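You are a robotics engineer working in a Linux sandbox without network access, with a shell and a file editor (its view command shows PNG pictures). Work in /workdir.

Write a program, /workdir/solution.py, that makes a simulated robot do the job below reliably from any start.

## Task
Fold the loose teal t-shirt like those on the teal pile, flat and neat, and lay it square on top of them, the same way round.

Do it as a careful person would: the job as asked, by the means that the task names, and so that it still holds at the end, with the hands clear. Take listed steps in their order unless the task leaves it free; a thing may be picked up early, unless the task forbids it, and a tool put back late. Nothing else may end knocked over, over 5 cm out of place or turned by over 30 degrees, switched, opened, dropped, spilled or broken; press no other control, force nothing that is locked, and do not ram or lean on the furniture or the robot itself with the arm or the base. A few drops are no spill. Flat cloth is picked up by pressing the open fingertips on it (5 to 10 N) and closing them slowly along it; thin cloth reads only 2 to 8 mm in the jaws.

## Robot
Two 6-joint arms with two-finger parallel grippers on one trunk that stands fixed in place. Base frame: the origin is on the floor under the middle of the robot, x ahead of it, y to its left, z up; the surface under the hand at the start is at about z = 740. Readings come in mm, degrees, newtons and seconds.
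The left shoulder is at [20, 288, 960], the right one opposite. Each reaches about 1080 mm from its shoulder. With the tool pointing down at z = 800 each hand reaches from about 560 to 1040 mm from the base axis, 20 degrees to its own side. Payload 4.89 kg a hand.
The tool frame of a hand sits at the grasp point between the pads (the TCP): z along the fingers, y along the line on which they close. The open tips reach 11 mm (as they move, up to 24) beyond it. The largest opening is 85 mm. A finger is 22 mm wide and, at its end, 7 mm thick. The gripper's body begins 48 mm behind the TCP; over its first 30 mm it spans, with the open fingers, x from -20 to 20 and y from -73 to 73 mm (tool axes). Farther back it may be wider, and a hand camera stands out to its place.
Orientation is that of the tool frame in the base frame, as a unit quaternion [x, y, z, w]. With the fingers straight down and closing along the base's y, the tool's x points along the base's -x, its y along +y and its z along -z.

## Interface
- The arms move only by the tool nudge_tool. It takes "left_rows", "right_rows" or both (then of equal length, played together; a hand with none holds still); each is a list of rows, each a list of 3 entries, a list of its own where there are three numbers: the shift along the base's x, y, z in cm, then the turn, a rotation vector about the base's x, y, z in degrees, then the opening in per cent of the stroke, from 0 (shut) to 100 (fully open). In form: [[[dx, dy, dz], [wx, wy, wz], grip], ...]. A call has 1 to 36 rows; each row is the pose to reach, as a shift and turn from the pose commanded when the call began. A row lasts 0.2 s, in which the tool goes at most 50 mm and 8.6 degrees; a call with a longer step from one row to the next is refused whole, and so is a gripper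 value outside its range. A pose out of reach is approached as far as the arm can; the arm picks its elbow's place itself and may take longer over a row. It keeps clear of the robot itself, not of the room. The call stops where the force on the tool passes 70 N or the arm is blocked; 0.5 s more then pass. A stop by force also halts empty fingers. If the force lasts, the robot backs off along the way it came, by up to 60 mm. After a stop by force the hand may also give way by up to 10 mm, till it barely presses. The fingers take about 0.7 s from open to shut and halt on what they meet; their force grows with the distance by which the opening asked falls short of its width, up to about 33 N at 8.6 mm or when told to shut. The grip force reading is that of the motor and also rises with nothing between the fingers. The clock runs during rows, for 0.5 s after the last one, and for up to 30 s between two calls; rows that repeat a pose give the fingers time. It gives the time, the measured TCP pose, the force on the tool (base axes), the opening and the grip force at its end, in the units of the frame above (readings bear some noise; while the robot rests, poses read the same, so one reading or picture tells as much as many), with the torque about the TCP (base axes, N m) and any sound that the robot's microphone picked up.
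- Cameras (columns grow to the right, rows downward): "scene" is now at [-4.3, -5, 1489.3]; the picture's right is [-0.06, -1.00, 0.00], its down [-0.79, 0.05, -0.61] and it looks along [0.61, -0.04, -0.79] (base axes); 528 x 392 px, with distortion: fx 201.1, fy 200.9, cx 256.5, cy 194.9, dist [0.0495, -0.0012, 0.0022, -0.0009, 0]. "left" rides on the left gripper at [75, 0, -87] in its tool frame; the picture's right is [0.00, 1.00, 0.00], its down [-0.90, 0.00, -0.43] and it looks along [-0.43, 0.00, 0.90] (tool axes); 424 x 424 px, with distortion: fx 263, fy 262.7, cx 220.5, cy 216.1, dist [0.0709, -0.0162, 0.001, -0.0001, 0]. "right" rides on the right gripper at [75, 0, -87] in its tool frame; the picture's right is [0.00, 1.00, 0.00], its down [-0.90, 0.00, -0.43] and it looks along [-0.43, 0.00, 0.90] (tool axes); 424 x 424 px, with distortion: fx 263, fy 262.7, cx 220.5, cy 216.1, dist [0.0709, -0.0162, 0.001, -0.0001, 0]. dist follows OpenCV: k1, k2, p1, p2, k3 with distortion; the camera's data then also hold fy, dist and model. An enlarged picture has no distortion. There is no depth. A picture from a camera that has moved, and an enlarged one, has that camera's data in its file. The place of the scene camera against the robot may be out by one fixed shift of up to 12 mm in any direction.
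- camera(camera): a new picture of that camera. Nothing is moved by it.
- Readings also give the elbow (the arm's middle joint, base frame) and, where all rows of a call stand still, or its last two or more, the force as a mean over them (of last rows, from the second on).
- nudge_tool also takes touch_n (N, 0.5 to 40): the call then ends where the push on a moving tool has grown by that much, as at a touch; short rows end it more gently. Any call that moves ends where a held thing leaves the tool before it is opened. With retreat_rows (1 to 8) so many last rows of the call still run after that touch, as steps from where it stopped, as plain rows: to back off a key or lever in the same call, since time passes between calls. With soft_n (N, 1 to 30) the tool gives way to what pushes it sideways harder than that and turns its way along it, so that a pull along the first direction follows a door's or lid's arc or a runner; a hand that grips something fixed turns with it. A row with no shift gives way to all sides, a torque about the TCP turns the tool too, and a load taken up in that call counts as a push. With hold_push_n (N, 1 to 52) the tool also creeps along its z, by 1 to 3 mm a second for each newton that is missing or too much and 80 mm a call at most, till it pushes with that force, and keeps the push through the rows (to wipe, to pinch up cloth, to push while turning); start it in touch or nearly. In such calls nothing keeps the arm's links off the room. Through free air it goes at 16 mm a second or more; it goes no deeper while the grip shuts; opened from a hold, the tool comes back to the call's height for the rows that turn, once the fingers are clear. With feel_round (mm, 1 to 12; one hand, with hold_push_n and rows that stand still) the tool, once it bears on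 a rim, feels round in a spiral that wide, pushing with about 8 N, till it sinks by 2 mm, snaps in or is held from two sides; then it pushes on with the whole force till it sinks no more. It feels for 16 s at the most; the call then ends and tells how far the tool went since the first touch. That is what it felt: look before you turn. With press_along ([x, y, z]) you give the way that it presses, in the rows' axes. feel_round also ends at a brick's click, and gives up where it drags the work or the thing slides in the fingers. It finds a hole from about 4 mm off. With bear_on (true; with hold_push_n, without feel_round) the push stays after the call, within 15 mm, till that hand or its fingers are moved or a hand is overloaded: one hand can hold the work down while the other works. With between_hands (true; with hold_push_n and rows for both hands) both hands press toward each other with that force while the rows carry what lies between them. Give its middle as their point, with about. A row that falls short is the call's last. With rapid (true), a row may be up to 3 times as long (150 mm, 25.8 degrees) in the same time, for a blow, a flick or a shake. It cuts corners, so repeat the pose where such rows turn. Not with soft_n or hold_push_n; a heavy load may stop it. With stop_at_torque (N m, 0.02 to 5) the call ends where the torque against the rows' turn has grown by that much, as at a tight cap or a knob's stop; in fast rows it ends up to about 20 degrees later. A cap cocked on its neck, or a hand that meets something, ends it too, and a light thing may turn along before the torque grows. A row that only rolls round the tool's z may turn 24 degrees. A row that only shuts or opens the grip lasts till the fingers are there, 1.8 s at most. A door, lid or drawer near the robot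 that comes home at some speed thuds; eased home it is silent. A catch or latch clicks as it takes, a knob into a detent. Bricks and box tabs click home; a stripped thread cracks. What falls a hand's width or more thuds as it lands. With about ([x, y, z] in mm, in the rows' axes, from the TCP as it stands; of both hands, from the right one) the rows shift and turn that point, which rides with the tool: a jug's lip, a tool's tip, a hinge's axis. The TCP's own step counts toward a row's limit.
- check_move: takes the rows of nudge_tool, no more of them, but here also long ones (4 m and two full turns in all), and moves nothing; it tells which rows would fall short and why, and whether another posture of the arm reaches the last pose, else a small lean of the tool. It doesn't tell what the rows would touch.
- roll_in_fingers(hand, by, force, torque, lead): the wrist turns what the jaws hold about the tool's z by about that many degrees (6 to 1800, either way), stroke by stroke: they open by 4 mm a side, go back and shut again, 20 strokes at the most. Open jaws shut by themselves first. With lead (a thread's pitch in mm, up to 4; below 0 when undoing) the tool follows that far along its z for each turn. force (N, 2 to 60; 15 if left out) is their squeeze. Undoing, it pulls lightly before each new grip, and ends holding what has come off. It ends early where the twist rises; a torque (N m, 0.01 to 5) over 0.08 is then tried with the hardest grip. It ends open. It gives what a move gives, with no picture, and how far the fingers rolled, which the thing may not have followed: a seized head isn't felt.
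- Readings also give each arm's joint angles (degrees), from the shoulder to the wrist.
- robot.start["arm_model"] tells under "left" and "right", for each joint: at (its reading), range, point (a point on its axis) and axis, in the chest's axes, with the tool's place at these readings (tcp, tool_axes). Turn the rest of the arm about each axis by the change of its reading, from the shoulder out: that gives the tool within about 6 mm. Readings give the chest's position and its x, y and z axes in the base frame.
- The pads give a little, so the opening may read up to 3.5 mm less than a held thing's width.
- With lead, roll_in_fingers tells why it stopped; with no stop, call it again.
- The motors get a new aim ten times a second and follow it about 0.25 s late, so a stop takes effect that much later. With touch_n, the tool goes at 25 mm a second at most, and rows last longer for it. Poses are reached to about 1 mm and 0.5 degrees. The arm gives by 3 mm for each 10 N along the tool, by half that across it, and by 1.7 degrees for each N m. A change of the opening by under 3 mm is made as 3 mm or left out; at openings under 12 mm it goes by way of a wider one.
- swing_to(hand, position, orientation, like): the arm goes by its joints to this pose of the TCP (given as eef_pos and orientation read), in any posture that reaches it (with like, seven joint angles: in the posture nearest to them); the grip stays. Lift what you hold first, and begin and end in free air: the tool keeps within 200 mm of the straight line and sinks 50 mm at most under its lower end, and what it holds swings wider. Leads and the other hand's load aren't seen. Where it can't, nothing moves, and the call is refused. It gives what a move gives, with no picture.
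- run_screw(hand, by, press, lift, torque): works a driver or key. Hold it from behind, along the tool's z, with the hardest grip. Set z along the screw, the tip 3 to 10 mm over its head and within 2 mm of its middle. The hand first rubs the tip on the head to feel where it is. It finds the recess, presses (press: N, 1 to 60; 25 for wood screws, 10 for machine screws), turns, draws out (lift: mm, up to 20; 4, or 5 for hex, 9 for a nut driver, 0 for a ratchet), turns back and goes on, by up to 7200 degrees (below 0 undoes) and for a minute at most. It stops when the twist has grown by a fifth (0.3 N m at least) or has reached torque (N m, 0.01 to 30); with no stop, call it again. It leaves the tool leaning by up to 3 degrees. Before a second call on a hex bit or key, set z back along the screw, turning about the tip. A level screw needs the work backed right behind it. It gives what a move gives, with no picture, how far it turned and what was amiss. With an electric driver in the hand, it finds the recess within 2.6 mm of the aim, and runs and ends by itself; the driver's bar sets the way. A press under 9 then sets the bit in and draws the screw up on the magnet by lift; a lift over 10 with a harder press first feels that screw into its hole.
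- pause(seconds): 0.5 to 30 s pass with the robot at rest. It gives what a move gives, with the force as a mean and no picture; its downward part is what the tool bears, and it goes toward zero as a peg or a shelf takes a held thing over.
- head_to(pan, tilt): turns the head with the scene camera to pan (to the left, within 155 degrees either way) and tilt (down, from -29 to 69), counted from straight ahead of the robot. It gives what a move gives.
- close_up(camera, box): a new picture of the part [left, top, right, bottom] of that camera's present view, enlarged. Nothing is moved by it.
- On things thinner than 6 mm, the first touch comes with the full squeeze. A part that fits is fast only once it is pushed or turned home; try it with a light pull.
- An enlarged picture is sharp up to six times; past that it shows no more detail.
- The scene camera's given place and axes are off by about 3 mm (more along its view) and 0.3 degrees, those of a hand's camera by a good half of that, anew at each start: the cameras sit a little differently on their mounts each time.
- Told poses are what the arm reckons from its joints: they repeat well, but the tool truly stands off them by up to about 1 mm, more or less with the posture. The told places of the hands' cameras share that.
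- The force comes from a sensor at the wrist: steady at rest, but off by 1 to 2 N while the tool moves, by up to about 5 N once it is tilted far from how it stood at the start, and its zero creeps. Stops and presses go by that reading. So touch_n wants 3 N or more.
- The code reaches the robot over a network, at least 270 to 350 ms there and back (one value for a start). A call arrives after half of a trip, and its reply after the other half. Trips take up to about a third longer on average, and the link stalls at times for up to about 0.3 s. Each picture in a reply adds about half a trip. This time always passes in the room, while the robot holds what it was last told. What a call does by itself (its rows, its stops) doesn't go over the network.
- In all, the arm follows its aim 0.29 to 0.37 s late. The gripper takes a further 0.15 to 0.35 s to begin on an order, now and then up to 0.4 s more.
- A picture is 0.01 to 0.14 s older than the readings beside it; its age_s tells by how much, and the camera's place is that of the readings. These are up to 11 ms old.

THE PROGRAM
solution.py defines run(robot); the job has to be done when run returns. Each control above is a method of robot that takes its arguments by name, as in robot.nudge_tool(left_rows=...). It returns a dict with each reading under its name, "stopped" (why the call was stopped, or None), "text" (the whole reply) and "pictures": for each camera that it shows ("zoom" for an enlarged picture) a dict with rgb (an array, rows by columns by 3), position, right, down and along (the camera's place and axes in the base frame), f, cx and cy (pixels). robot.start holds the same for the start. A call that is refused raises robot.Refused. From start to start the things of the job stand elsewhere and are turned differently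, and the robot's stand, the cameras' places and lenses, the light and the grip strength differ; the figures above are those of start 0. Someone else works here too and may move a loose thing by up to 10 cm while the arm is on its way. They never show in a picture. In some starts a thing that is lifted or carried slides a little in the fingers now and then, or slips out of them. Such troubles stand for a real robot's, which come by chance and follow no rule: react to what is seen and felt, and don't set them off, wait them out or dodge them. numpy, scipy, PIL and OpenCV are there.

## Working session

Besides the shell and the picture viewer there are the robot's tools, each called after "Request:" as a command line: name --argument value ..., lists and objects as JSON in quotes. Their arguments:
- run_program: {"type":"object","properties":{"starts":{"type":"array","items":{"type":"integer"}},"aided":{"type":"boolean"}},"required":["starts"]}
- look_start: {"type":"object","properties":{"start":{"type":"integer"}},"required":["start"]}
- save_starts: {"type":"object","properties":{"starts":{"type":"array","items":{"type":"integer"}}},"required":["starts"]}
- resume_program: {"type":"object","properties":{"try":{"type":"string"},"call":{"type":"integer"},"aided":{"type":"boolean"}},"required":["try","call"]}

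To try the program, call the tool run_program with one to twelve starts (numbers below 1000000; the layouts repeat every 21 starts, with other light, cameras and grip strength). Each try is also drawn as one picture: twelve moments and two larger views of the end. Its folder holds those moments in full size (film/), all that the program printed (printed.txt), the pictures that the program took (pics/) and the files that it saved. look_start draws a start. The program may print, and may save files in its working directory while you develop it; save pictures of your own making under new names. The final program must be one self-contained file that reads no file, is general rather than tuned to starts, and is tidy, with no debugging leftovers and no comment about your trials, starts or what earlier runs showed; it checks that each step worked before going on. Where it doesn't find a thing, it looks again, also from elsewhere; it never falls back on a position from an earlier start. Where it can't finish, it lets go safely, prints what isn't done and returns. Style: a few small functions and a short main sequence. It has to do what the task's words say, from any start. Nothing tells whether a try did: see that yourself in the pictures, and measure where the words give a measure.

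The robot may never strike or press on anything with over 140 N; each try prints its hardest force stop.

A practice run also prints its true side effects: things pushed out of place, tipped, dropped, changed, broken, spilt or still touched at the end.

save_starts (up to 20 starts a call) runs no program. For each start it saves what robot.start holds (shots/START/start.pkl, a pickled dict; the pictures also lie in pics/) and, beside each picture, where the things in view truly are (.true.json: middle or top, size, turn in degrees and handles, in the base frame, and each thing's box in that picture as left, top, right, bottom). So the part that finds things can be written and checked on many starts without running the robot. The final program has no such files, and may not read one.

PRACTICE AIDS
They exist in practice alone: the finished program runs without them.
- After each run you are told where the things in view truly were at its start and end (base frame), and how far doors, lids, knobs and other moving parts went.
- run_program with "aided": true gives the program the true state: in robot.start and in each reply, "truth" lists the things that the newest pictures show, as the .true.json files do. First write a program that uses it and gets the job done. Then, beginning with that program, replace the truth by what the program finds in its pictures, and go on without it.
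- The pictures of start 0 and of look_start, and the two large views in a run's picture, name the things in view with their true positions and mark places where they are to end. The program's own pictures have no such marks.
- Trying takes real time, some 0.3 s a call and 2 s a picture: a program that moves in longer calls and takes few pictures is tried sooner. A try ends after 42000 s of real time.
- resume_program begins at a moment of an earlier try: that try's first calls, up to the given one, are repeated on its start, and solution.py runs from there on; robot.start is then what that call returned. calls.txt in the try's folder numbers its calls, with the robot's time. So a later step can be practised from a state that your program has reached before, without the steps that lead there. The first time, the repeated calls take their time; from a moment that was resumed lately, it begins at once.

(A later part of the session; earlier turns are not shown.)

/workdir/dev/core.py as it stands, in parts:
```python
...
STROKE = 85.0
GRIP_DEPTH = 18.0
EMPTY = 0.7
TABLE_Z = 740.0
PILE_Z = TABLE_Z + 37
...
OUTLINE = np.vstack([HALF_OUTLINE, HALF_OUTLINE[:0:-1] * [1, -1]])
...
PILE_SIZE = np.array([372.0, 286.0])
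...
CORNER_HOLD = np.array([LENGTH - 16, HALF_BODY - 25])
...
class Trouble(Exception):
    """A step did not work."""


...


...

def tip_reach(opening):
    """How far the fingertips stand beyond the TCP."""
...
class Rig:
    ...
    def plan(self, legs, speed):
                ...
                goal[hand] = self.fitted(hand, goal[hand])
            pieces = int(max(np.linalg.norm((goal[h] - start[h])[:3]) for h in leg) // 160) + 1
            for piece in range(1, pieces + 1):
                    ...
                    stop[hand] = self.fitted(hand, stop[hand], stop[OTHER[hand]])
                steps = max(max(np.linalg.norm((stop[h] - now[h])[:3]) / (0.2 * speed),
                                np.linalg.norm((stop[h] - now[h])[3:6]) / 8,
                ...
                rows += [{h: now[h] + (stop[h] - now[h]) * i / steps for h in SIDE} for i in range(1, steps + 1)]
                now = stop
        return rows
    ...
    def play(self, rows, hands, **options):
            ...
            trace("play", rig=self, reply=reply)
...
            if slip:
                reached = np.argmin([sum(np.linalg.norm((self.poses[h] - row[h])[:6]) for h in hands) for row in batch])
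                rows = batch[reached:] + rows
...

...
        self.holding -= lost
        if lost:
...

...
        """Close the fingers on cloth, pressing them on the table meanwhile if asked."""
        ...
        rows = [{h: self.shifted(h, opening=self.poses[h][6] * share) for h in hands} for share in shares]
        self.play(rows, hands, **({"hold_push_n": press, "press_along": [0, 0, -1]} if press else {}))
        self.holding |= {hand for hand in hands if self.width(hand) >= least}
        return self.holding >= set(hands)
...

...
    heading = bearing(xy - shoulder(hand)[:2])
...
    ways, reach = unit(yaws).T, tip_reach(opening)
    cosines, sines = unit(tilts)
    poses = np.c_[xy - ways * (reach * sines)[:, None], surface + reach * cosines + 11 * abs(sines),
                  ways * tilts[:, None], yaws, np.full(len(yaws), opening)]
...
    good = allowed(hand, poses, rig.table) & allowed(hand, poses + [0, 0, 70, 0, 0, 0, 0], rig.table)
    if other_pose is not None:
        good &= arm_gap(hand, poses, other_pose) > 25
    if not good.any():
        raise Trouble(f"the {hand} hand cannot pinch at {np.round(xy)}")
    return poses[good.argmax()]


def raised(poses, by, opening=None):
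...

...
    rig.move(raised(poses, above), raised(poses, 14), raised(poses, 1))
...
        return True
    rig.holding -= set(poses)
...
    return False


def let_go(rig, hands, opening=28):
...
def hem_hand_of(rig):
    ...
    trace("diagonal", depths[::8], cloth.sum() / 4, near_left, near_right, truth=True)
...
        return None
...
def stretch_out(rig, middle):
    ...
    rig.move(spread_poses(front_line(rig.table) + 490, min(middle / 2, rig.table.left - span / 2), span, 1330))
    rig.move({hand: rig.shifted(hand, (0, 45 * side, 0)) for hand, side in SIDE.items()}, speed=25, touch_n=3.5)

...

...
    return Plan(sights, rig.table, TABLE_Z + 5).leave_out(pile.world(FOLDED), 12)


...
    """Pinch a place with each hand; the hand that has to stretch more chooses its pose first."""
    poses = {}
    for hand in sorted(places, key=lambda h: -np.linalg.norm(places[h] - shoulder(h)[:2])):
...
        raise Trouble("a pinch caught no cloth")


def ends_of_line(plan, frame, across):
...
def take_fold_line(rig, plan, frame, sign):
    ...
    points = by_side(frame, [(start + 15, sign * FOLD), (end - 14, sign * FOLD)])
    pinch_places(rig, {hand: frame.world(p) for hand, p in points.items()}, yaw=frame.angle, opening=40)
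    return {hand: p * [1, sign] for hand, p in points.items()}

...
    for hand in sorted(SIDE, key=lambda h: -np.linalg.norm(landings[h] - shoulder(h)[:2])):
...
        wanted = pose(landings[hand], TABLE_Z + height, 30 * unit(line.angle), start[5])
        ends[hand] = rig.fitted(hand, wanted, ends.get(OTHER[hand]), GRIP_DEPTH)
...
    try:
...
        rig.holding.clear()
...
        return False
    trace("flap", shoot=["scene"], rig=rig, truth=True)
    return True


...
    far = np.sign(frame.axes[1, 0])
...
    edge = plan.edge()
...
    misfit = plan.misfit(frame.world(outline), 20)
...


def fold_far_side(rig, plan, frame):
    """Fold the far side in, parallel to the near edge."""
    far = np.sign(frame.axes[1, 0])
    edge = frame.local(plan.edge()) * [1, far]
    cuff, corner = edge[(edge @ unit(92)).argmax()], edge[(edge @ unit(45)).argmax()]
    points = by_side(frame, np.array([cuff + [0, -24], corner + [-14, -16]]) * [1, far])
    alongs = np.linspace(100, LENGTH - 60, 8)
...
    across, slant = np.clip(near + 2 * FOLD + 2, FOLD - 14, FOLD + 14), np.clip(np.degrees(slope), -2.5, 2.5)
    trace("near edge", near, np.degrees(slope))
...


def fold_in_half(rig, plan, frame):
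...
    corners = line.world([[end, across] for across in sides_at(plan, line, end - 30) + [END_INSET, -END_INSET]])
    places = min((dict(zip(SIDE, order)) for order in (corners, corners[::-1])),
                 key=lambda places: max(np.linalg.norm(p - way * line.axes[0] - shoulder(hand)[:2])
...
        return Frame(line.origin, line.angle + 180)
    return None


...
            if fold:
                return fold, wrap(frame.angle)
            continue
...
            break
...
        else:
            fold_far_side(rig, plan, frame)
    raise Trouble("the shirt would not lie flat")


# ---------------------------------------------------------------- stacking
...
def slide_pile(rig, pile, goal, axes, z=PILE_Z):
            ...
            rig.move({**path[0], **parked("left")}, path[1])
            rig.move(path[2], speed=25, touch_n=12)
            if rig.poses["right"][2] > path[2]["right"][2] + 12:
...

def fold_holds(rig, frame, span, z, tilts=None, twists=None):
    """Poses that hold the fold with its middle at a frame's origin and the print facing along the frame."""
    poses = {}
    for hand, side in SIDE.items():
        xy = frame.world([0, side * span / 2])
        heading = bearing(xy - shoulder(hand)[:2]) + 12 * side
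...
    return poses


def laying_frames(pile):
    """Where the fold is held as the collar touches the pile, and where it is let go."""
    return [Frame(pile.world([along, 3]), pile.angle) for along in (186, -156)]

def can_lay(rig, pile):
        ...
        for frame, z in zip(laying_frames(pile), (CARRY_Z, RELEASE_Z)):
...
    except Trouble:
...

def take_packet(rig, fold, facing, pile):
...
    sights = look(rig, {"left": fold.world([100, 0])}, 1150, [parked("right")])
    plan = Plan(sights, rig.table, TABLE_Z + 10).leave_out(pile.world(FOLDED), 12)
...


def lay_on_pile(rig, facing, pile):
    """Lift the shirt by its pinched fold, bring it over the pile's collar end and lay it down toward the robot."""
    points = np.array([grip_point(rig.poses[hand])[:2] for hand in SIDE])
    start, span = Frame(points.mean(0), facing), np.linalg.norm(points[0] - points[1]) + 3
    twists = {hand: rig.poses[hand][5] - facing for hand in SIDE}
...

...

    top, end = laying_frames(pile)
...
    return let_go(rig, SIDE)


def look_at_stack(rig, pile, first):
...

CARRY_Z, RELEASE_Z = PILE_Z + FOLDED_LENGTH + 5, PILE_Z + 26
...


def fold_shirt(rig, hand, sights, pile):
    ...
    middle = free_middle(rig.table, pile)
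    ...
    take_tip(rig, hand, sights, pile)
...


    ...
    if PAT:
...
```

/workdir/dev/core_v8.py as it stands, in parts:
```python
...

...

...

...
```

View /tmp/a.png

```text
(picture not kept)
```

```bash
cd /workdir/dev; python - <<'E'
from edit import Src
s=Src()
s.sub('''FOLD, CROSS_FOLD = 136.0, 377.0
FOLDED_LENGTH = 358.0''','''FOLD = 125.0
FOLDED_LENGTH = 364.0''')
s.sub('SHOULDER_HOLD = np.array([56.0, FOLD])','SHOULDER_HOLD = np.array([53.0, FOLD])')
# slips
s.sub('''            self.check_hold()
            if "left the tool" in (reply["stopped"] or ""):
''','''            slip = reply["stopped"] if "left the tool" in (reply["stopped"] or "") else ""
            self.check_hold(slip)
            if slip:
''')
s.method('check_hold','''
    def check_hold(self, slip):
        lost = {hand for hand in self.holding if self.width(hand) < (1.4 if hand in slip else EMPTY)}
        self.holding -= lost
        if lost:
            raise Slip(f"the cloth slipped from the {' and '.join(sorted(lost))} hand")
''')
s.sub('self.width(hand) >= 0.7}','self.width(hand) >= least}')
s.sub('def shut(self, hands, press=None):','def shut(self, hands, press=None, least=1.0):')
s.sub('GRIP_DEPTH = 18.0\n','GRIP_DEPTH = 18.0\nEMPTY = 0.7\n')
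s.sub('''    """A step did not work."""
''','''    """A step did not work."""


class Slip(Trouble):
    """The cloth left a hand."""
''')
s.func('pinch_pose','''
def pinch_pose(rig, hand, xy, yaw, opening, surface=TABLE_Z + 3, slack=30, other_pose=None, tilt=0, flips=(0, 180)):
    """A pose with both fingertips on a place, closing across the yaw and leaning along it as nearly as wished."""
    tilts, turns, flips = (v.ravel() for v in np.meshgrid(range(-48, 49, 6), range(-slack, slack + 1, 10), flips))
    heading = bearing(xy - shoulder(hand)[:2])
    yaws = heading + wrap(yaw + turns + flips - heading)
    ways, reach = unit(yaws).T, tip_reach(opening)
    cosines, sines = unit(tilts)
    poses = np.c_[xy - ways * (reach * sines)[:, None], surface + reach * cosines + 11 * abs(sines),
                  ways * tilts[:, None], yaws, np.full(len(yaws), opening)]
    poses = poses[np.argsort(abs(tilts - tilt) + 0.6 * abs(turns) + 0.05 * abs(yaws))]
    good = allowed(hand, poses, rig.table) & allowed(hand, poses + [0, 0, 70, 0, 0, 0, 0], rig.table)
    if other_pose is not None:
        good &= arm_gap(hand, poses, other_pose) > 25
    if not good.any():
        raise Trouble(f"the {hand} hand cannot pinch at {np.round(xy)}")
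    return poses[good.argmax()]
''')
s.func('pinch','''
def pinch(rig, poses, above=60, press=7, least=1.0):
    """Press the open fingertips on the cloth and close them; tell whether all the hands caught enough."""
    rig.move(raised(poses, above), raised(poses, 14), raised(poses, 1))
    if rig.shut(list(poses), press, least):
        return True
    rig.holding -= set(poses)
    rig.move(raised(poses, 4), rest=3)
    rig.move(raised(poses, 60))
    return False
''')
s.sub('''    if depths.max() < 380 or abs(near_left - near_right) < 70:''','''    if np.array_split(depths, 3)[1].mean() < 285 or abs(near_left - near_right) < 50:''')
s.func('pinch_places','''
def pinch_places(rig, places, least=1.0, **wishes):
    """Pinch a place with each hand; the hand that has to stretch more chooses its pose first."""
    poses = {}
    for hand in sorted(places, key=lambda h: -np.linalg.norm(places[h] - shoulder(h)[:2])):
        own = {name: wish[hand] if isinstance(wish, dict) else wish for name, wish in wishes.items()}
        poses[hand] = pinch_pose(rig, hand, places[hand], other_pose=poses.get(OTHER[hand]), **own)
    if not any(pinch(rig, poses, press=press, least=enough) for press, enough in ((7, least), (10, 1.0), (10, 1.0))):
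        raise Trouble("a pinch caught no cloth")
''')
s.sub('''for hand, p in points.items()}, frame.angle, 40)''','''for hand, p in points.items()}, yaw=frame.angle, opening=40)''')
s.func('turn_over','''
def turn_over(rig, line, arch, short, drop, height):
    """Carry the pinched cloth over a fold line, whose frame points to the hands; on a slip, lay it back and tell so."""
    starts, middles, ends = dict(rig.poses), {}, {}
    landings = {hand: line.world(line.local(grip_point(start)[:2]) * [-1, 1] + [short, 0]) for hand, start in starts.items()}
    for hand in sorted(SIDE, key=lambda h: -np.linalg.norm(landings[h] - shoulder(h)[:2])):
        start, out = starts[hand], short - line.local(landings[hand])[0]
        wanted = pose(landings[hand], TABLE_Z + height, 30 * unit(line.angle), start[5])
        ends[hand] = rig.fitted(hand, wanted, ends.get(OTHER[hand]), GRIP_DEPTH)
        middles[hand] = start + (ends[hand] - start) * out / (2 * out - short) + [0, 0, arch * out, 0, 0, 0, 0]
    try:
        rig.move(raised(starts, 12), middles, raised(ends, drop), ends, speed=170)
    except Slip:
        rig.holding.clear()
        rig.move(raised(starts, 30), raised(starts, 6), speed=170)
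        return False
    trace("flap", shoot=["scene"], rig=rig, truth=True)
    return True
''')
s.func('lay_face_down','''
def fit_sides(plan, frame, far_side):
    """The frame of a shirt that has its near side folded in and its far side this wide, and the area (cm2) amiss."""
    far = np.sign(frame.axes[1, 0])
    outline = np.c_[OUTLINE[:, 0], far * np.clip(OUTLINE[:, 1], -FOLD - 2, far_side)]
    edge = plan.edge()
    if far_side > HALF_BODY:
        edge = edge[far * frame.local(edge)[:, 1] > -90]
    frame = plan.fit(outline, frame, edge=edge)
    misfit = plan.misfit(frame.world(outline), 20)
    trace("one side" if far_side > HALF_BODY else "both sides", frame, misfit, plan=plan, outline=frame.world(outline), truth=True)
    return frame, misfit.sum()
''')
s.func('fold_far_side','''
def fold_far_side(rig, plan, frame):
    """Fold the far side in, parallel to the near edge."""
    far = np.sign(frame.axes[1, 0])
    edge = frame.local(plan.edge()) * [1, far]
    cuff, corner = edge[(edge @ unit(92)).argmax()], edge[(edge @ unit(45)).argmax()]
    points = by_side(frame, np.array([cuff + [0, -24], corner + [-14, -16]]) * [1, far])
    alongs = np.linspace(100, LENGTH - 60, 8)
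    slope, near = np.polyfit(alongs - LENGTH / 2, [(far * sides_at(plan, frame, along)).min() for along in alongs], 1)
    across, slant = np.clip(near + 2 * FOLD + 2, FOLD - 14, FOLD + 14), np.clip(np.degrees(slope), -2.5, 2.5)
    trace("near edge", near, np.degrees(slope))
    pinch_places(rig, {hand: frame.world(p) for hand, p in points.items()}, yaw=frame.angle, opening=40, slack=90)
    line = Frame(frame.world([LENGTH / 2, far * across]), frame.angle + far * (90 + slant))
    turn_over(rig, line, arch=0.55, short=24, drop=15, height=25)
''')
s.func('look_at_strip','')
s.func('fold_in_half','''
def fold_in_half(rig, plan, frame):
    """Carry the strip's right end over to the left; gives the fold's frame, pointing to the open end, or None."""
    # Pinching the fold later draws some of the upper half into it, so that half is made the longer for it.
    collar_right = frame.axes[0, 1] > 0
    line = Frame(frame.world([CROSS_FOLD + (26 if collar_right else -26), 0]), frame.angle + 180 * collar_right)
    trace("strip", np.array([sides_at(plan, frame, a) for a in range(80, 700, 100)]).T.round().tolist())
    end = np.mean([ends_of_line(plan, line, across)[1] for across in (-105, 105)]) - END_DEPTH
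    corners = line.world([[end, across] for across in sides_at(plan, line, end - 30) + [END_INSET, -END_INSET]])
    places = min((dict(zip(SIDE, order)) for order in (corners, corners[::-1])),
                 key=lambda places: max(np.linalg.norm(p - way * line.axes[0] - shoulder(hand)[:2])
                                        for hand, p in places.items() for way in (0, 2 * end - SLACK - 50)))
    pinch_places(rig, places, 2.0, yaw=line.angle + 90, opening=60, surface=TABLE_Z + 4, slack=90)
    if turn_over(rig, line, arch=0.9, short=SLACK + 50, drop=SLACK, height=32):
        return Frame(line.origin, line.angle + 180)
    return None


def fold_up(rig, frame, pile):
    """Look at the laid-out shirt and make the fold that is due, till it is a packet; gives its fold's frame."""
    for _ in range(7):
        plan = look_at_shirt(rig, frame, pile)
        strip, amiss = fit_sides(plan, frame, FOLD + 2)
        if amiss < 35:
            frame, fold = strip, fold_in_half(rig, plan, strip)
            if fold:
                return fold, wrap(frame.angle)
            continue
        frame, amiss = fit_sides(plan, frame, CUFF[1])
        face_up = (plan.spots("orange") & plan.cloth).sum() * CELL ** 2 > 300
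        if amiss > 100:
            break
        if face_up or amiss > 50:
            holds = take_fold_line(rig, plan, frame, np.sign(frame.axes[1, 0]))
            frame = lay_out(rig, holds, free_middle(rig.table, pile))
        else:
            fold_far_side(rig, plan, frame)
    raise Trouble("the shirt would not lie flat")
''')
s.func('look_at_shirt','''
def look_at_shirt(rig, frame, pile):
    """Let the shirt go and look at both its ends."""
    ends = sorted((frame.world([along, 0]) + [25, 0] for along in (140, LENGTH - 140)), key=lambda p: -p[1])
    sights = look(rig, dict(zip(SIDE, ends)), first=[let_go(rig, SIDE)])
    return Plan(sights, rig.table, TABLE_Z + 5).leave_out(pile.world(FOLDED), 12)
''')
s.sub('FOLD = 125.0\n','FOLD, CROSS_FOLD = 125.0, 391.0\n')
s.func('fold_holds','''
def fold_holds(rig, frame, span, z, tilts=None, twists=None):
    """Poses that hold the fold with its middle at a frame's origin and the print facing along the frame."""
    poses = {}
    for hand, side in SIDE.items():
        xy = frame.world([0, side * span / 2])
        heading = bearing(xy - shoulder(hand)[:2]) + 12 * side
        yaw = np.clip(frame.angle + (twists[hand] if twists else -90 * side), heading - 160, heading + 160)
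        lean = (tilts[hand] if tilts else 0) * frame.axes[1]
        poses[hand] = rig.fitted(hand, pose(xy, z, lean, yaw), poses.get(OTHER[hand]), GRIP_DEPTH)
    return poses
''')
s.sub('for along in (190, -147)]','for along in (186, -156)]')
s.sub('Frame(pile.world([along, 0]), pile.angle) for along in (186','Frame(pile.world([along, 3]), pile.angle) for along in (186')
s.func('lift_by_fold','')
s.func('take_packet','''
def take_packet(rig, fold, facing, pile):
    """Look at the folded shirt and pinch its fold, leaning the tools as they will lean over the pile."""
    sights = look(rig, {"left": fold.world([100, 0])}, 1150, [parked("right")])
    plan = Plan(sights, rig.table, TABLE_Z + 10).leave_out(pile.world(FOLDED), 12)
    outline, edge = box(0, 320, 2 * FOLD + 16), plan.edge()
    fold = plan.fit(outline, fold, (60, 40, 25))
    fold = plan.fit(outline, fold, (25, 15, 10, 8), edge[fold.local(edge)[:, 0] < 220])
    trace("packet", fold, plan.misfit(fold.world(outline), 45), np.array([ends_of_line(plan, fold, a) for a in (-100, 0, 100)]).T.round().tolist(),
          np.array([sides_at(plan, fold, a) for a in (30, 130, 230)]).T.round().tolist(), plan=plan, outline=fold.world(outline), truth=True)
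    if plan.misfit(fold.world(outline), 45).sum() > 40:
        raise Trouble("the shirt did not fold neatly")
    middle = np.mean([sides_at(plan, fold, along) for along in (40, 80)])
    places = [fold.world([ends_of_line(plan, fold, across)[0] + 14, across]) for across in (middle - HOLD, middle + HOLD)]
    places.sort(key=lambda place: -place @ unit(facing + 90))
    top = fold_holds(rig, laying_frames(pile)[0], 2 * HOLD, CARRY_Z)
    pinch_places(rig, dict(zip(SIDE, places)), 4.0, opening=53, surface=TABLE_Z + 6, slack=20, flips=(0,),
                 yaw={hand: facing - 90 * side for hand, side in SIDE.items()},
                 tilt={hand: np.clip(-side * top[hand][3:5] @ pile.axes[1], 0, 36) for hand, side in SIDE.items()})
''')
s.sub('fold_holds(rig, frame, 2 * (FOLD - INSET), z)','fold_holds(rig, frame, 2 * HOLD, z)')
s.func('lay_on_pile','''
def lay_on_pile(rig, facing, pile):
    """Lift the shirt by its pinched fold, bring it over the pile's collar end and lay it down toward the robot."""
    points = np.array([grip_point(rig.poses[hand])[:2] for hand in SIDE])
    start, span = Frame(points.mean(0), facing), np.linalg.norm(points[0] - points[1]) + 3
    twists = {hand: rig.poses[hand][5] - facing for hand in SIDE}
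    tilts = {hand: rig.poses[hand][3:5] @ start.axes[1] for hand in SIDE}

    def between(first, last, share, z):
        frame = Frame(first.origin + (last.origin - first.origin) * share, first.angle + (last.angle - first.angle) * share)
        return fold_holds(rig, frame, span, z, tilts, twists)

    top, end = laying_frames(pile)
    rig.move(raised(rig.poses, 30), *[between(start, top, share, CARRY_Z) for share in np.linspace(0, 1, 6)], speed=190, rest=3)
    seen = find_prints(Plan([rig.picture("right")], rig.table, PILE_Z))
    trace("over", [(pile.local(p.origin), wrap(p.angle - pile.angle)) for p in seen], shoot=["scene"], rig=rig, truth=True)
    rig.move(between(top, end, 0, CARRY_Z - 20), between(top, end, 0.5, (CARRY_Z + RELEASE_Z) / 2 - 5),
             between(top, end, 1, RELEASE_Z), speed=160)
    trace("down", truth=True)
    return let_go(rig, SIDE)
''')
s.sub('''PILE_Z + 24
INSET, INWARD, FOLD_OPENING, END_INSET, HEM_OVER, AGAIN = 45, 0, 55, 24, False, None''','''PILE_Z + 26
HOLD, END_INSET, END_DEPTH, SLACK, PAT = 66, 36, 28, 70, False''')
s.func('fold_shirt','''
def fold_shirt(rig, hand, sights, pile):
    """Open the loose shirt out and fold it on the table; gives its fold's frame and the bearing from collar to hem."""
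    middle = free_middle(rig.table, pile)
    rig.note(rig.robot.head_to(pan=float(bearing([700, middle / 2])), tilt=38))
    take_tip(rig, hand, sights, pile)
    hem_hand = hold_diagonally(rig, hand, middle)
    holds = take_shoulder(rig, hem_hand, pile)
    fold, facing = fold_up(rig, lay_out(rig, holds, middle), pile)
    rig.move(let_go(rig, SIDE), {**parked("left"), "right": viewpoint("right", pile.origin - [20, 0])})
    return fold, facing
''')
s.sub('    global INSET, INWARD\n','')
a=s.s.index('    for INSET, INWARD in AGAIN'); b=s.s.index('    if np.linalg.norm(goal.origin - home.origin) > 1:\n        slide_pile(rig, pile, home')
s.s=s.s[:a]+'''    if PAT:
        for along, across in PAT:
            spot = {"right": rig.fitted("right", pose(pile.world([along, across]), PILE_Z + 24, yaw=pile.angle, opening=70))}
            rig.move(raised(spot, 50), spot, spot, spot, raised(spot, 50), speed=120)
        look_at_stack(rig, pile, [])
'''+s.s[b:]
s.save()
m=Src('/workdir/dev/mock.py')
m.sub("elif 'look_at_strip' in st:","elif 'look_at_shirt' in st and m.strip:")
m.sub("[0,-140],[999,140]","[0,-128],[999,128]"); m.sub("OUTLINE[:,1],-140)","OUTLINE[:,1],-128)"); m.sub("box(0,345,280)","box(0,300,270)")
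m.sub("m.bad=set();","m.bad=set(); m.strip=False;")
m.sub("        if who=='slide_pile' and","        m.strip|=who=='turn_over'\n        if who=='slide_pile' and")
m.sub("('INSET','INWARD','HEM_OVER','AGAIN')","('HOLD','SLACK','PAT','END_INSET')")
m.sub("if g<=35:","if g<=25:")
m.sub("m.gap,*m.bad)","m.gap,*[b for b in m.bad if '()' not in b])")
m.save()
E
FACES=[0,1] sh m.sh
```

```text
0 0 150 (26, '<genexpr>') r:turn_over(body)
0 1 172 (20, '<genexpr>')
1 0 push 1 375 push 1 -375 185 (21, '<genexpr>')
1 1 push 1 210 push 0 -105 push 0 105 push 1 -210 227 (17, '<genexpr>')
2 0 145 (27, '<genexpr>') r:turn_over(body) l:lay_out(body) r:fold_shirt(body)
2 1 168 (25, 'fold_shirt') r:turn_over(body) r:fold_shirt(body)
3 0 149 (27, 'turn_over') l:lay_out(body)
3 1 171 (25, 'turn_over') r:turn_over(body)
4 0 148 (26, 'turn_over') r:turn_over(body) l:lay_on_pile(body) r:fold_shirt(body)
4 1 170 (25, 'fold_shirt') r:turn_over(body)
5 0 push 1 135 push 1 -135 182 (26, '<genexpr>') r:turn_over(body)
5 1 push 1 135 push 1 -135 204 (12, '<genexpr>')
6 0 148 (22, 'look_at_stack') r:turn_over(body)
6 1 170 (21, 'turn_over') r:fold_shirt(body)
7 0 149 (27, 'turn_over') r:turn_over(body)
7 1 171 (26, '<genexpr>') r:turn_over(body)
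8 0 push 1 150 push 1 -150 181 (28, 'turn_over')
8 1 push 1 150 push 1 -150 206 (25, 'turn_over')
9 0 push 1 165 push 0 -150 push 0 150 push 1 -165 207 (34, '<genexpr>')
9 1 push 1 165 push 0 -150 push 0 150 push 1 -165 229 (26, 'fold_shirt')
10 0 push 1 255 push 1 -255 184 (2, '<genexpr>')
10 1 push 1 255 push 1 -255 207 (15, '<genexpr>')
11 0 push 1 90 push 1 -90 182 (26, '<genexpr>') r:turn_over(body)
11 1 push 1 90 push 1 -90 205 (12, '<genexpr>') l:lay_on_pile(reach[564, -36, 1161, -33, -9, -170, 0])
12 0 151 (26, '<genexpr>') r:turn_over(body)
12 1 173 (21, '<genexpr>')
13 0 push 1 45 push 1 -45 182 (27, 'turn_over')
13 1 push 1 45 push 1 -45 203 (25, 'turn_over') r:turn_over(body)
14 0 push 1 345 push 0 -239 push 0 240 push 1 -344 214 (25, '<genexpr>')
14 1 FAILED Trouble("the pile is out of both hands' reach")
130 (26, '<genexpr>')
15 0 push 1 30 push 1 -30 178 (27, 'turn_over') l:lay_out(body) r:turn_over(body)
15 1 push 1 30 push 1 -30 199 (25, 'fold_shirt') r:turn_over(body)
16 0 push 1 90 push 1 -90 181 (27, 'fold_shirt') r:turn_over(body)
16 1 push 1 90 push 1 -90 204 (27, 'fold_shirt')
17 0 push 1 225 push 1 -225 185 (17, 'take_lowest') r:look_at_shirt(body)
17 1 push 1 225 push 1 -225 208 (17, 'take_lowest') l:turn_over(body) r:look_at_shirt(body)
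18 0 149 (26, 'turn_over') r:turn_over(body) r:look_at_stack(body)
18 1 171 (28, 'turn_over') r:fold_shirt(body) r:turn_over(body) r:look_at_stack(body)
19 0 147 (28, 'turn_over') r:fold_shirt(body) r:turn_over(body)
19 1 171 (26, 'turn_over') r:turn_over(body)
```

```bash
cd /workdir/dev; python - <<'E'
from edit import Src
s=Src()
s.sub('''def tip_reach(opening):''','''def steps_between(start, goal, speed):
    """Rows of poses that lead both hands in a straight line from their start to their goal."""
    count = int(np.ceil(max(max(np.linalg.norm((goal[h] - start[h])[:3]) / (0.2 * speed), np.linalg.norm((goal[h] - start[h])[3:6]) / 8,
                                np.degrees((rotation(goal[h]) * rotation(start[h]).inv()).magnitude()) / 7.5, 1) for h in SIDE)))
    return [{h: start[h] + (goal[h] - start[h]) * i / count for h in SIDE} for i in range(1, count + 1)]


def tip_reach(opening):''')
a=s.s.index('                steps = max(max('); b=s.s.index('                now = stop')
s.s=s.s[:a]+'                rows += steps_between(now, stop, speed)\n'+s.s[b:]
s.method('play','''
    def send(self, rows, hands, **options):
        """Send up to 36 rows of absolute poses to the arms; gives why they were stopped, if they were."""
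        for hand in hands:
            now, path = self.poses[hand], np.array([row[hand] for row in rows])
            turns = (rotation(path) * rotation(now).inv()).as_rotvec(degrees=True)
            options[hand + "_rows"] = [[((p[:3] - now[:3]) / 10).tolist(), turn.tolist(), float(np.clip(100 * p[6] / STROKE, 0, 100))]
                                       for p, turn in zip(path, turns)]
        reply = self.robot.nudge_tool(**options)
        self.poses.update({hand: rows[-1][hand] for hand in hands})
        self.note(reply)
        trace("play", rig=self, reply=reply)
        stopped = reply["stopped"] or ""
        slipped = "left the tool" in stopped
        lost = {hand for hand in self.holding if self.width(hand) < (1.4 if slipped and hand + " hand" in stopped else EMPTY)}
        self.holding -= lost
        if lost:
            raise Slip(f"the cloth slipped from the {' and '.join(sorted(lost))} hand")
        return "" if slipped else stopped

    def play(self, rows, hands):
        """Go through any number of rows, passing over a few that fall short on the way."""
        skips = 0
        while rows:
            batch, rows = rows[:36], rows[36:]
            stopped = self.send(batch, hands)
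            errors = [max(np.linalg.norm((self.poses[h] - row[h])[:6]) for h in hands) for row in batch]
            if errors[-1] > 15:
                rows, skips = batch[np.argmin(errors) + 1:] + rows, skips + 1
                if stopped or not rows or skips > 6:
                    raise Trouble(f"a move was cut short ({stopped or 'out of reach'})")
                rows = steps_between(self.poses, rows[0], 235) + rows[1:]
''')
s.method('move','''
    def move(self, *legs, speed=235, rest=0):
        """Go through legs, each a dict of goal poses by hand, and then rest for some rows."""
        rows = self.plan(legs, speed)
        self.play(rows + rows[-1:] * rest, [h for h in SIDE if any(h in leg for leg in legs)])

    def feel(self, leg, force):
        """Go slowly along a short leg till the push or pull has grown by a force."""
        self.send(self.plan([leg], 25)[:36], list(leg), touch_n=force)
''')
import re
s.s=re.sub(r'    def check_hold.*?\n\n','',s.s,count=1,flags=re.S)
s.sub('self.play(rows, hands, **({"hold','self.send(rows, hands, **({"hold')
s.sub('rig.move({hand: rig.shifted(hand, (0, 45 * side, 0)) for hand, side in SIDE.items()}, speed=25, touch_n=3.5)','rig.feel({hand: rig.shifted(hand, (0, 45 * side, 0)) for hand, side in SIDE.items()}, 3.5)')
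s.sub('rig.move(path[2], speed=25, touch_n=12)','rig.feel(path[2], 12)')
s.sub('''        rig.move(raised(starts, 30), raised(starts, 6), speed=170)''','''        halfway = {hand: (starts[hand] + rig.poses[hand]) / 2 for hand in SIDE}
        rig.move(raised(halfway, np.linalg.norm((halfway["left"] - starts["left"])[:2]) / 2), raised(starts, 6), speed=170)''')
s.sub("// 160) + 1","// 130) + 1")
s.save()
m=Src('/workdir/dev/mock.py')
m.sub("'call','play','move',","'call','play','send','feel','<genexpr>','move',")
m.sub("st['play']['self'].poses[h]) for r in st['play']['batch']","st['send']['self'].poses[h]) for r in st['send']['rows']")
m.sub("who=='slide_pile' and st","who=='slide_pile' and 'move' in st and st")
m.save()
E
sh m.sh; grep -A3 "\] strip" /tmp/mock/10_0/log.txt /tmp/mock/1_0/log.txt /tmp/mock/2_0/log.txt| cut -c1-200;  grep -A7 "\] packet" /tmp/mock/17_0/log.txt /tmp/mock/6_0/log.txt -h | cut -c1-200
```

```text
0 0 149 (26, 'fold_in_half') r:turn_over(body)
1 0 push 1 375 push 1 -375 184 (22, 'fold_in_half')
2 0 149 (27, 'lay_on_pile') l:lay_out(body) r:fold_shirt(body) r:turn_over(body)
3 0 147 (27, 'turn_over') l:lay_out(body)
4 0 148 (26, 'turn_over') l:lay_on_pile(body) r:turn_over(body) r:fold_shirt(body)
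5 0 push 1 135 push 1 -135 181 (26, 'fold_in_half') r:turn_over(body)
6 0 148 (22, 'look_at_stack') r:turn_over(body)
7 0 148 (27, 'turn_over') r:turn_over(body)
8 0 push 1 150 push 1 -150 180 (28, 'turn_over')
9 0 push 1 165 push 0 -150 push 0 150 push 1 -165 206 (34, 'fold_in_half')
10 0 push 1 255 push 1 -255 183 (12, 'fold_in_half')
11 0 push 1 90 push 1 -90 180 (26, 'fold_in_half') r:turn_over(body)
12 0 150 (26, 'fold_in_half') r:turn_over(body)
13 0 push 1 45 push 1 -45 179 (27, 'turn_over')
14 0 push 1 345 push 0 -239 push 0 240 push 1 -344 214 (25, 'take_packet')
15 0 push 1 30 push 1 -30 178 (27, 'turn_over') l:lay_out(body) r:turn_over(body)
16 0 push 1 90 push 1 -90 178 (27, 'fold_shirt') r:turn_over(body)
17 0 push 1 225 push 1 -225 187 (21, 'take_lowest') r:look_at_shirt(body)
18 0 146 (26, 'turn_over') r:look_at_stack(body) r:turn_over(body)
19 0 146 (29, 'fold_shirt') r:turn_over(body) r:fold_shirt(body)
/tmp/mock/10_0/log.txt:[40 84s 2] strip [[-126.0, -128.0, -128.0, -128.0, -127.0, -129.0, -129.0], [129.0, 129.0, 127.0, 127.0, 128.0, 128.0, 129.0]]
/tmp/mock/10_0/log.txt-[41 90s 3]   . l[388, -334, 766, -24, 0, 0] w60.0 F[0.0, 0.0, 0.0] r[577, -335, 766, -36, 0, 0] w60.0 F[0.0, 0.0, 0.0]
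/tmp/mock/10_0/log.txt-[42 92s 3]   . l[388, -334, 766, -24, 0, 0] w2.2 F[0.0, 0.0, 0.0] r[577, -335, 766, -36, 0, 0] w2.2 F[0.0, 0.0, 0.0]
/tmp/mock/10_0/log.txt-[43 99s 3]   . l[383, 259, 784, 3, -48, 0] w2.2 F[0.0, 0.0, 0.0] r[566, 253, 788, 11, -26, 0] w2.2 F[0.0, 0.0, 0.0]
--
/tmp/mock/1_0/log.txt:[40 84s 2] strip [[-126.0, -129.0, -128.0, -128.0, -127.0, -129.0, -129.0], [129.0, 129.0, 127.0, 127.0, 128.0, 128.0, 129.0]]
/tmp/mock/1_0/log.txt-[41 90s 2]   . l[435, -363, 765, -12, 0, 0] w60.0 F[0.0, 0.0, 0.0] r[625, -364, 766, -30, 0, 0] w60.0 F[0.0, 0.0, 0.0]
/tmp/mock/1_0/log.txt-[42 92s 2]   . l[435, -363, 765, -12, 0, 0] w2.2 F[0.0, 0.0, 0.0] r[625, -364, 766, -30, 0, 0] w2.2 F[0.0, 0.0, 0.0]
/tmp/mock/1_0/log.txt-[43 99s 2]   . l[432, 228, 787, 6, -30, 0] w2.2 F[0.0, 0.0, 0.0] r[616, 225, 788, 9, -22, 0] w2.2 F[0.0, 0.0, 0.0]
--
/tmp/mock/2_0/log.txt:[40 85s 2] strip [[-129.0, -128.0, -128.0, -127.0, -127.0, -129.0, -129.0], [129.0, 129.0, 127.0, 128.0, 128.0, 129.0, 129.0]]
/tmp/mock/2_0/log.txt-[41 90s 3]   . l[554, -21, 763, 0, 0, 0] w60.0 F[0.0, 0.0, 0.0] r[365, -20, 765, 12, 0, 0] w60.0 F[0.0, 0.0, 0.0]
/tmp/mock/2_0/log.txt-[42 92s 3]   . l[554, -21, 763, 0, 0, 0] w2.2 F[0.0, 0.0, 0.0] r[365, -20, 765, 12, 0, 0] w2.2 F[0.0, 0.0, 0.0]
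/tmp/mock/2_0/log.txt-[43 99s 3]   . l[556, 565, 788, 0, -30, 0] w2.2 F[0.0, 0.0, 0.0] r[375, 543, 784, -14, 47, 0] w2.2 F[0.0, 0.0, 0.0]
[57 130s 4] packet Frame([ 461. -125.],449.8) [0. 0.] [[-2.0, -0.0, -1.0], [298.0, 300.0, 299.0]] [[-134.0, -134.0, -136.0], [134.0, 134.0, 134.0]]
[58 138s 4]   . l[393, -111, 768, 6, 0, 0] w53.0 F[0.0, 0.0, 0.0] r[533, -111, 769, -18, 0, 180] w53.0 F[0.0, 0.0, 0.0]
[59 139s 4]   . l[393, -111, 768, 6, 0, 0] w2.2 F[0.0, 0.0, 0.0] r[533, -111, 769, -18, 0, 180] w2.2 F[0.0, 0.0, 0.0]
[60 141s 4]   . l[393, -111, 771, 6, 0, 0] w53.0 F[0.0, 0.0, 0.0] r[533, -111, 772, -18, 0, 180] w53.0 F[0.0, 0.0, 0.0]
[61 142s 4]   . l[393, -111, 827, 6, 0, 0] w53.0 F[0.0, 0.0, 0.0] r[533, -111, 828, -18, 0, 180] w53.0 F[0.0, 0.0, 0.0]
[62 144s 4]   . l[393, -111, 768, 6, 0, 0] w53.0 F[0.0, 0.0, 0.0] r[533, -111, 769, -18, 0, 180] w53.0 F[0.0, 0.0, 0.0]
[63 145s 4]   . l[393, -111, 768, 6, 0, 0] w2.2 F[0.0, 0.0, 0.0] r[533, -111, 769, -18, 0, 180] w2.2 F[0.0, 0.0, 0.0]
[64 153s 4]   . l[643, -418, 1155, 28, -53, -78] w2.2 F[0.0, 0.0, 0.0] r[680, -570, 1163, -4, 18, 102] w2.2 F[0.0, 0.0, 0.0]
--
[50 110s 3] packet Frame([461. 135.],449.8) [0. 0.] [[-2.0, -0.0, -1.0], [298.0, 300.0, 299.0]] [[-134.0, -134.0, -136.0], [134.0, 134.0, 134.0]]
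[51 117s 3]   . l[383, 149, 769, 36, 0, 0] w53.0 F[0.0, 0.0, 0.0] r[527, 149, 767, 0, 0, 180] w53.0 F[0.0, 0.0, 0.0]
[52 118s 3]   . l[383, 149, 769, 36, 0, 0] w2.2 F[0.0, 0.0, 0.0] r[527, 149, 767, 0, 0, 180] w2.2 F[0.0, 0.0, 0.0]
[53 120s 3]   . l[383, 149, 772, 36, 0, 0] w53.0 F[0.0, 0.0, 0.0] r[527, 149, 770, 0, 0, 180] w53.0 F[0.0, 0.0, 0.0]
[54 121s 3]   . l[383, 149, 828, 36, 0, 0] w53.0 F[0.0, 0.0, 0.0] r[527, 149, 826, 0, 0, 180] w53.0 F[0.0, 0.0, 0.0]
[55 123s 3]   . l[383, 149, 769, 36, 0, 0] w53.0 F[0.0, 0.0, 0.0] r[527, 149, 767, 0, 0, 180] w53.0 F[0.0, 0.0, 0.0]
[56 124s 3]   . l[383, 149, 769, 36, 0, 0] w2.2 F[0.0, 0.0, 0.0] r[527, 149, 767, 0, 0, 180] w2.2 F[0.0, 0.0, 0.0]
[57 132s 3]   . l[598, -345, 1161, 4, -36, -83] w2.2 F[0.0, 0.0, 0.0] r[616, -491, 1164, 0, 0, 97] w2.2 F[0.0, 0.0, 0.0]
```

```bash
cd /workdir; sed -i 's/max(2.2,rows/max(4.2,rows/' dev/mock.py; cat > solution.py <<'E'
import sys; sys.path.insert(0,'/workdir/dev')
import core, devrun
P=[(-160,75),(-160,-75)]
V={0:(66,70,P),2:(56,105,P),3:(76,70,P),4:(56,70,None),6:(66,105,None),12:(76,105,None),19:(46,70,None),20:(66,45,None),
   9:(66,70,None),10:(56,70,None),14:(66,70,None),17:(66,105,None)}
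def run(robot):
    spy=devrun.hook(robot); n=devrun.start_no(); spy.cap=240
    core.HOLD,core.SLACK,core.PAT=V[n%21]
    devrun.guarded(spy,core.run)
E
cd dev; (HOLD=46 python mock.py 19; HOLD=56 SLACK=105 PAT='[(-160,75),(-160,-75)]' python mock.py 2 0; HOLD=56 python mock.py 4 10;  SLACK=105 python mock.py 17 6); cp core.py core_v9.py
```

```text
19 0 142 (29, 'fold_shirt') r:turn_over(body) r:fold_shirt(body)
2 0 FAILED Trouble('the left hand cannot pinch at [406. 341.]')
110 (42, 'fold_in_half') l:lay_out(body) r:turn_over(body)
0 0 157 (26, 'fold_in_half') r:turn_over(body) r:fold_shirt(body)
4 0 142 (26, 'turn_over') r:turn_over(body) r:fold_shirt(body)
10 0 push 1 255 push 1 -255 177 (12, 'fold_in_half')
17 0 push 1 225 push 1 -225 180 (21, 'take_lowest') r:look_at_shirt(body)
6 0 142 (22, 'look_at_stack') r:turn_over(body)
```

```bash
cd /workdir/dev; python - <<'E'
from edit import Src
s=Src()
s.func('pinch_pose','''
def pinch_poses(table, hand, xy, yaw, opening, surface=TABLE_Z + 3, slack=30, tilt=0, flips=(0, 180)):
    """Poses with both fingertips on a place, closing across the yaw and leaning along it; the nearest to the wish first."""
    tilts, turns, flips = (v.ravel() for v in np.meshgrid(range(-48, 49, 6), range(-slack, slack + 1, 10), flips))
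    heading = bearing(xy - shoulder(hand)[:2])
    yaws = heading + wrap(yaw + turns + flips - heading)
    ways, reach = unit(yaws).T, tip_reach(opening)
    cosines, sines = unit(tilts)
    poses = np.c_[xy - ways * (reach * sines)[:, None], surface + reach * cosines + 11 * abs(sines),
                  ways * tilts[:, None], yaws, np.full(len(yaws), opening)]
    poses = poses[np.argsort(abs(tilts - tilt) + 0.6 * abs(turns) + 0.05 * abs(yaws))]
    return poses[allowed(hand, poses, table) & allowed(hand, poses + [0, 0, 70, 0, 0, 0, 0], table)]


def plan_pinch(rig, places, **wishes):
    """A pinching pose for each hand's place, with the arms clear of each other; a wish may be given by hand."""
    choices = {hand: rig.poses[hand][None] for hand in SIDE}
    for hand, place in places.items():
        own = {name: wish[hand] if isinstance(wish, dict) else wish for name, wish in wishes.items()}
        choices[hand] = pinch_poses(rig.table, hand, place, **own)
    first, second = sorted(SIDE, key=lambda hand: len(choices[hand]))
    for chosen in choices[first][:40]:
        clear = choices[second][arm_gap(second, choices[second], chosen) > 25]
        if len(clear):
            return {hand: chosen if hand == first else clear[0] for hand in places}
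    raise Trouble("the shirt cannot be reached where it is to be pinched")
''')
s.sub('{hand: pinch_pose(rig, hand, place, inward, 50)}','plan_pinch(rig, {hand: place}, yaw=inward, opening=50)')
s.sub('{hand: pinch_pose(rig, hand, place, frame.angle, 40, slack=50, other_pose=rig.poses[hem_hand])}','plan_pinch(rig, {hand: place}, yaw=frame.angle, opening=40, slack=50)')
s.func('pinch_places','''
def pinch_places(rig, places, least=1.0, **wishes):
    """Pinch a place with each hand, pressing harder if they catch too little."""
    poses = plan_pinch(rig, places, **wishes)
    if not any(pinch(rig, poses, press=press, least=enough) for press, enough in ((7, least), (10, 1.0), (10, 1.0))):
        raise Trouble("a pinch caught no cloth")
''')
s.save()
E
HOLD=56 sh m.sh | sed 's/[lr]:[a-z_]*(body)//g'; for s in 1 2 9 10 14 17; do grep -h -A1 -E "\] (near edge|strip|packet)" /tmp/mock/${s}_0/log.txt | grep "  \. " | sed 's/ w[0-9.]* F\[0.0, 0.0, 0.0\]//g' | cut -d. -f2- | tr '\n' '|'; echo; done; cp core.py core_v9.py
```

```text
0 0 143 (26, 'fold_in_half') 
1 0 push 1 375 push 1 -375 179 (22, 'fold_in_half')
2 0 142 (27, 'lay_on_pile')   
3 0 143 (28, 'turn_over') 
4 0 142 (26, 'turn_over')  
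5 0 push 1 150 push 1 -150 176 (26, 'fold_in_half') 
6 0 143 (21, 'look_at_stack') 
7 0 push 1 30 push 1 -30 172 (27, 'turn_over') 
8 0 push 1 165 push 1 -165 174 (28, 'lay_on_pile')
9 0 push 1 150 push 0 -165 push 0 165 push 1 -150 200 (34, 'fold_in_half')
10 0 push 1 255 push 1 -255 177 (12, 'fold_in_half')
11 0 push 1 90 push 1 -90 176 (26, 'fold_in_half') 
12 0 145 (26, 'fold_in_half') 
13 0 push 1 60 push 1 -60 174 (27, 'turn_over')
14 0 push 1 330 push 0 -254 push 0 255 push 1 -329 209 (26, 'turn_over')
15 0 push 1 30 push 1 -30 172 (25, 'turn_over')  
16 0 push 1 90 push 1 -90 171 (27, 'fold_shirt') 
17 0 push 1 240 push 1 -240 181 (21, 'take_lowest') 
18 0 141 (26, 'turn_over') 
19 0 140 (29, 'fold_shirt')  
 l[744, 254, 766, 0, 0, 90] r[861, -242, 766, 0, 0, 90]| l[435, -363, 765, -12, 0, 0] r[625, -364, 766, -30, 0, 0]| l[458, 2, 770, 30, 0, 0] r[580, 1, 767, 0, 0, 180]|
 l[681, 594, 766, 0, 0, 90] r[798, 95, 767, 0, 6, 90]| l[558, -21, 765, -12, 0, 0] r[368, -20, 763, 0, 0, 0]| l[404, 342, 768, 6, 0, 0] r[520, 341, 768, -6, 1, 170]|
 l[854, 374, 766, 0, 0, 90] r[968, -126, 768, 9, 16, 60]| l[723, -242, 765, 12, 0, 0] r[535, -242, 766, 18, 0, 0]| l[566, 122, 769, 36, 0, 0] r[689, 121, 767, 0, 0, 180]|
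 l[694, 281, 766, 0, 0, 90] r[811, -212, 766, 0, 0, 90]| l[388, -334, 766, -24, 0, 0] r[577, -335, 766, -36, 0, 0]| l[406, 29, 769, 36, 0, 0] r[530, 29, 767, 0, 0, 180]|
 l[799, 206, 766, 0, 0, 90] r[916, -287, 766, 0, 0, 90]| l[491, -403, 766, -16, -18, 50] r[679, -410, 766, -24, 0, 0]| l[513, -46, 770, 30, 0, 0] r[635, -46, 767, 0, 0, 180]|
 l[681, 141, 766, 0, 0, 90] r[799, -355, 766, 0, 0, 90]| l[377, -466, 766, -28, -23, 40] r[563, -474, 766, -30, 0, 0]| l[401, -110, 769, 11, -4, -20] r[523, -111, 769, -18, 0, 180]|
```

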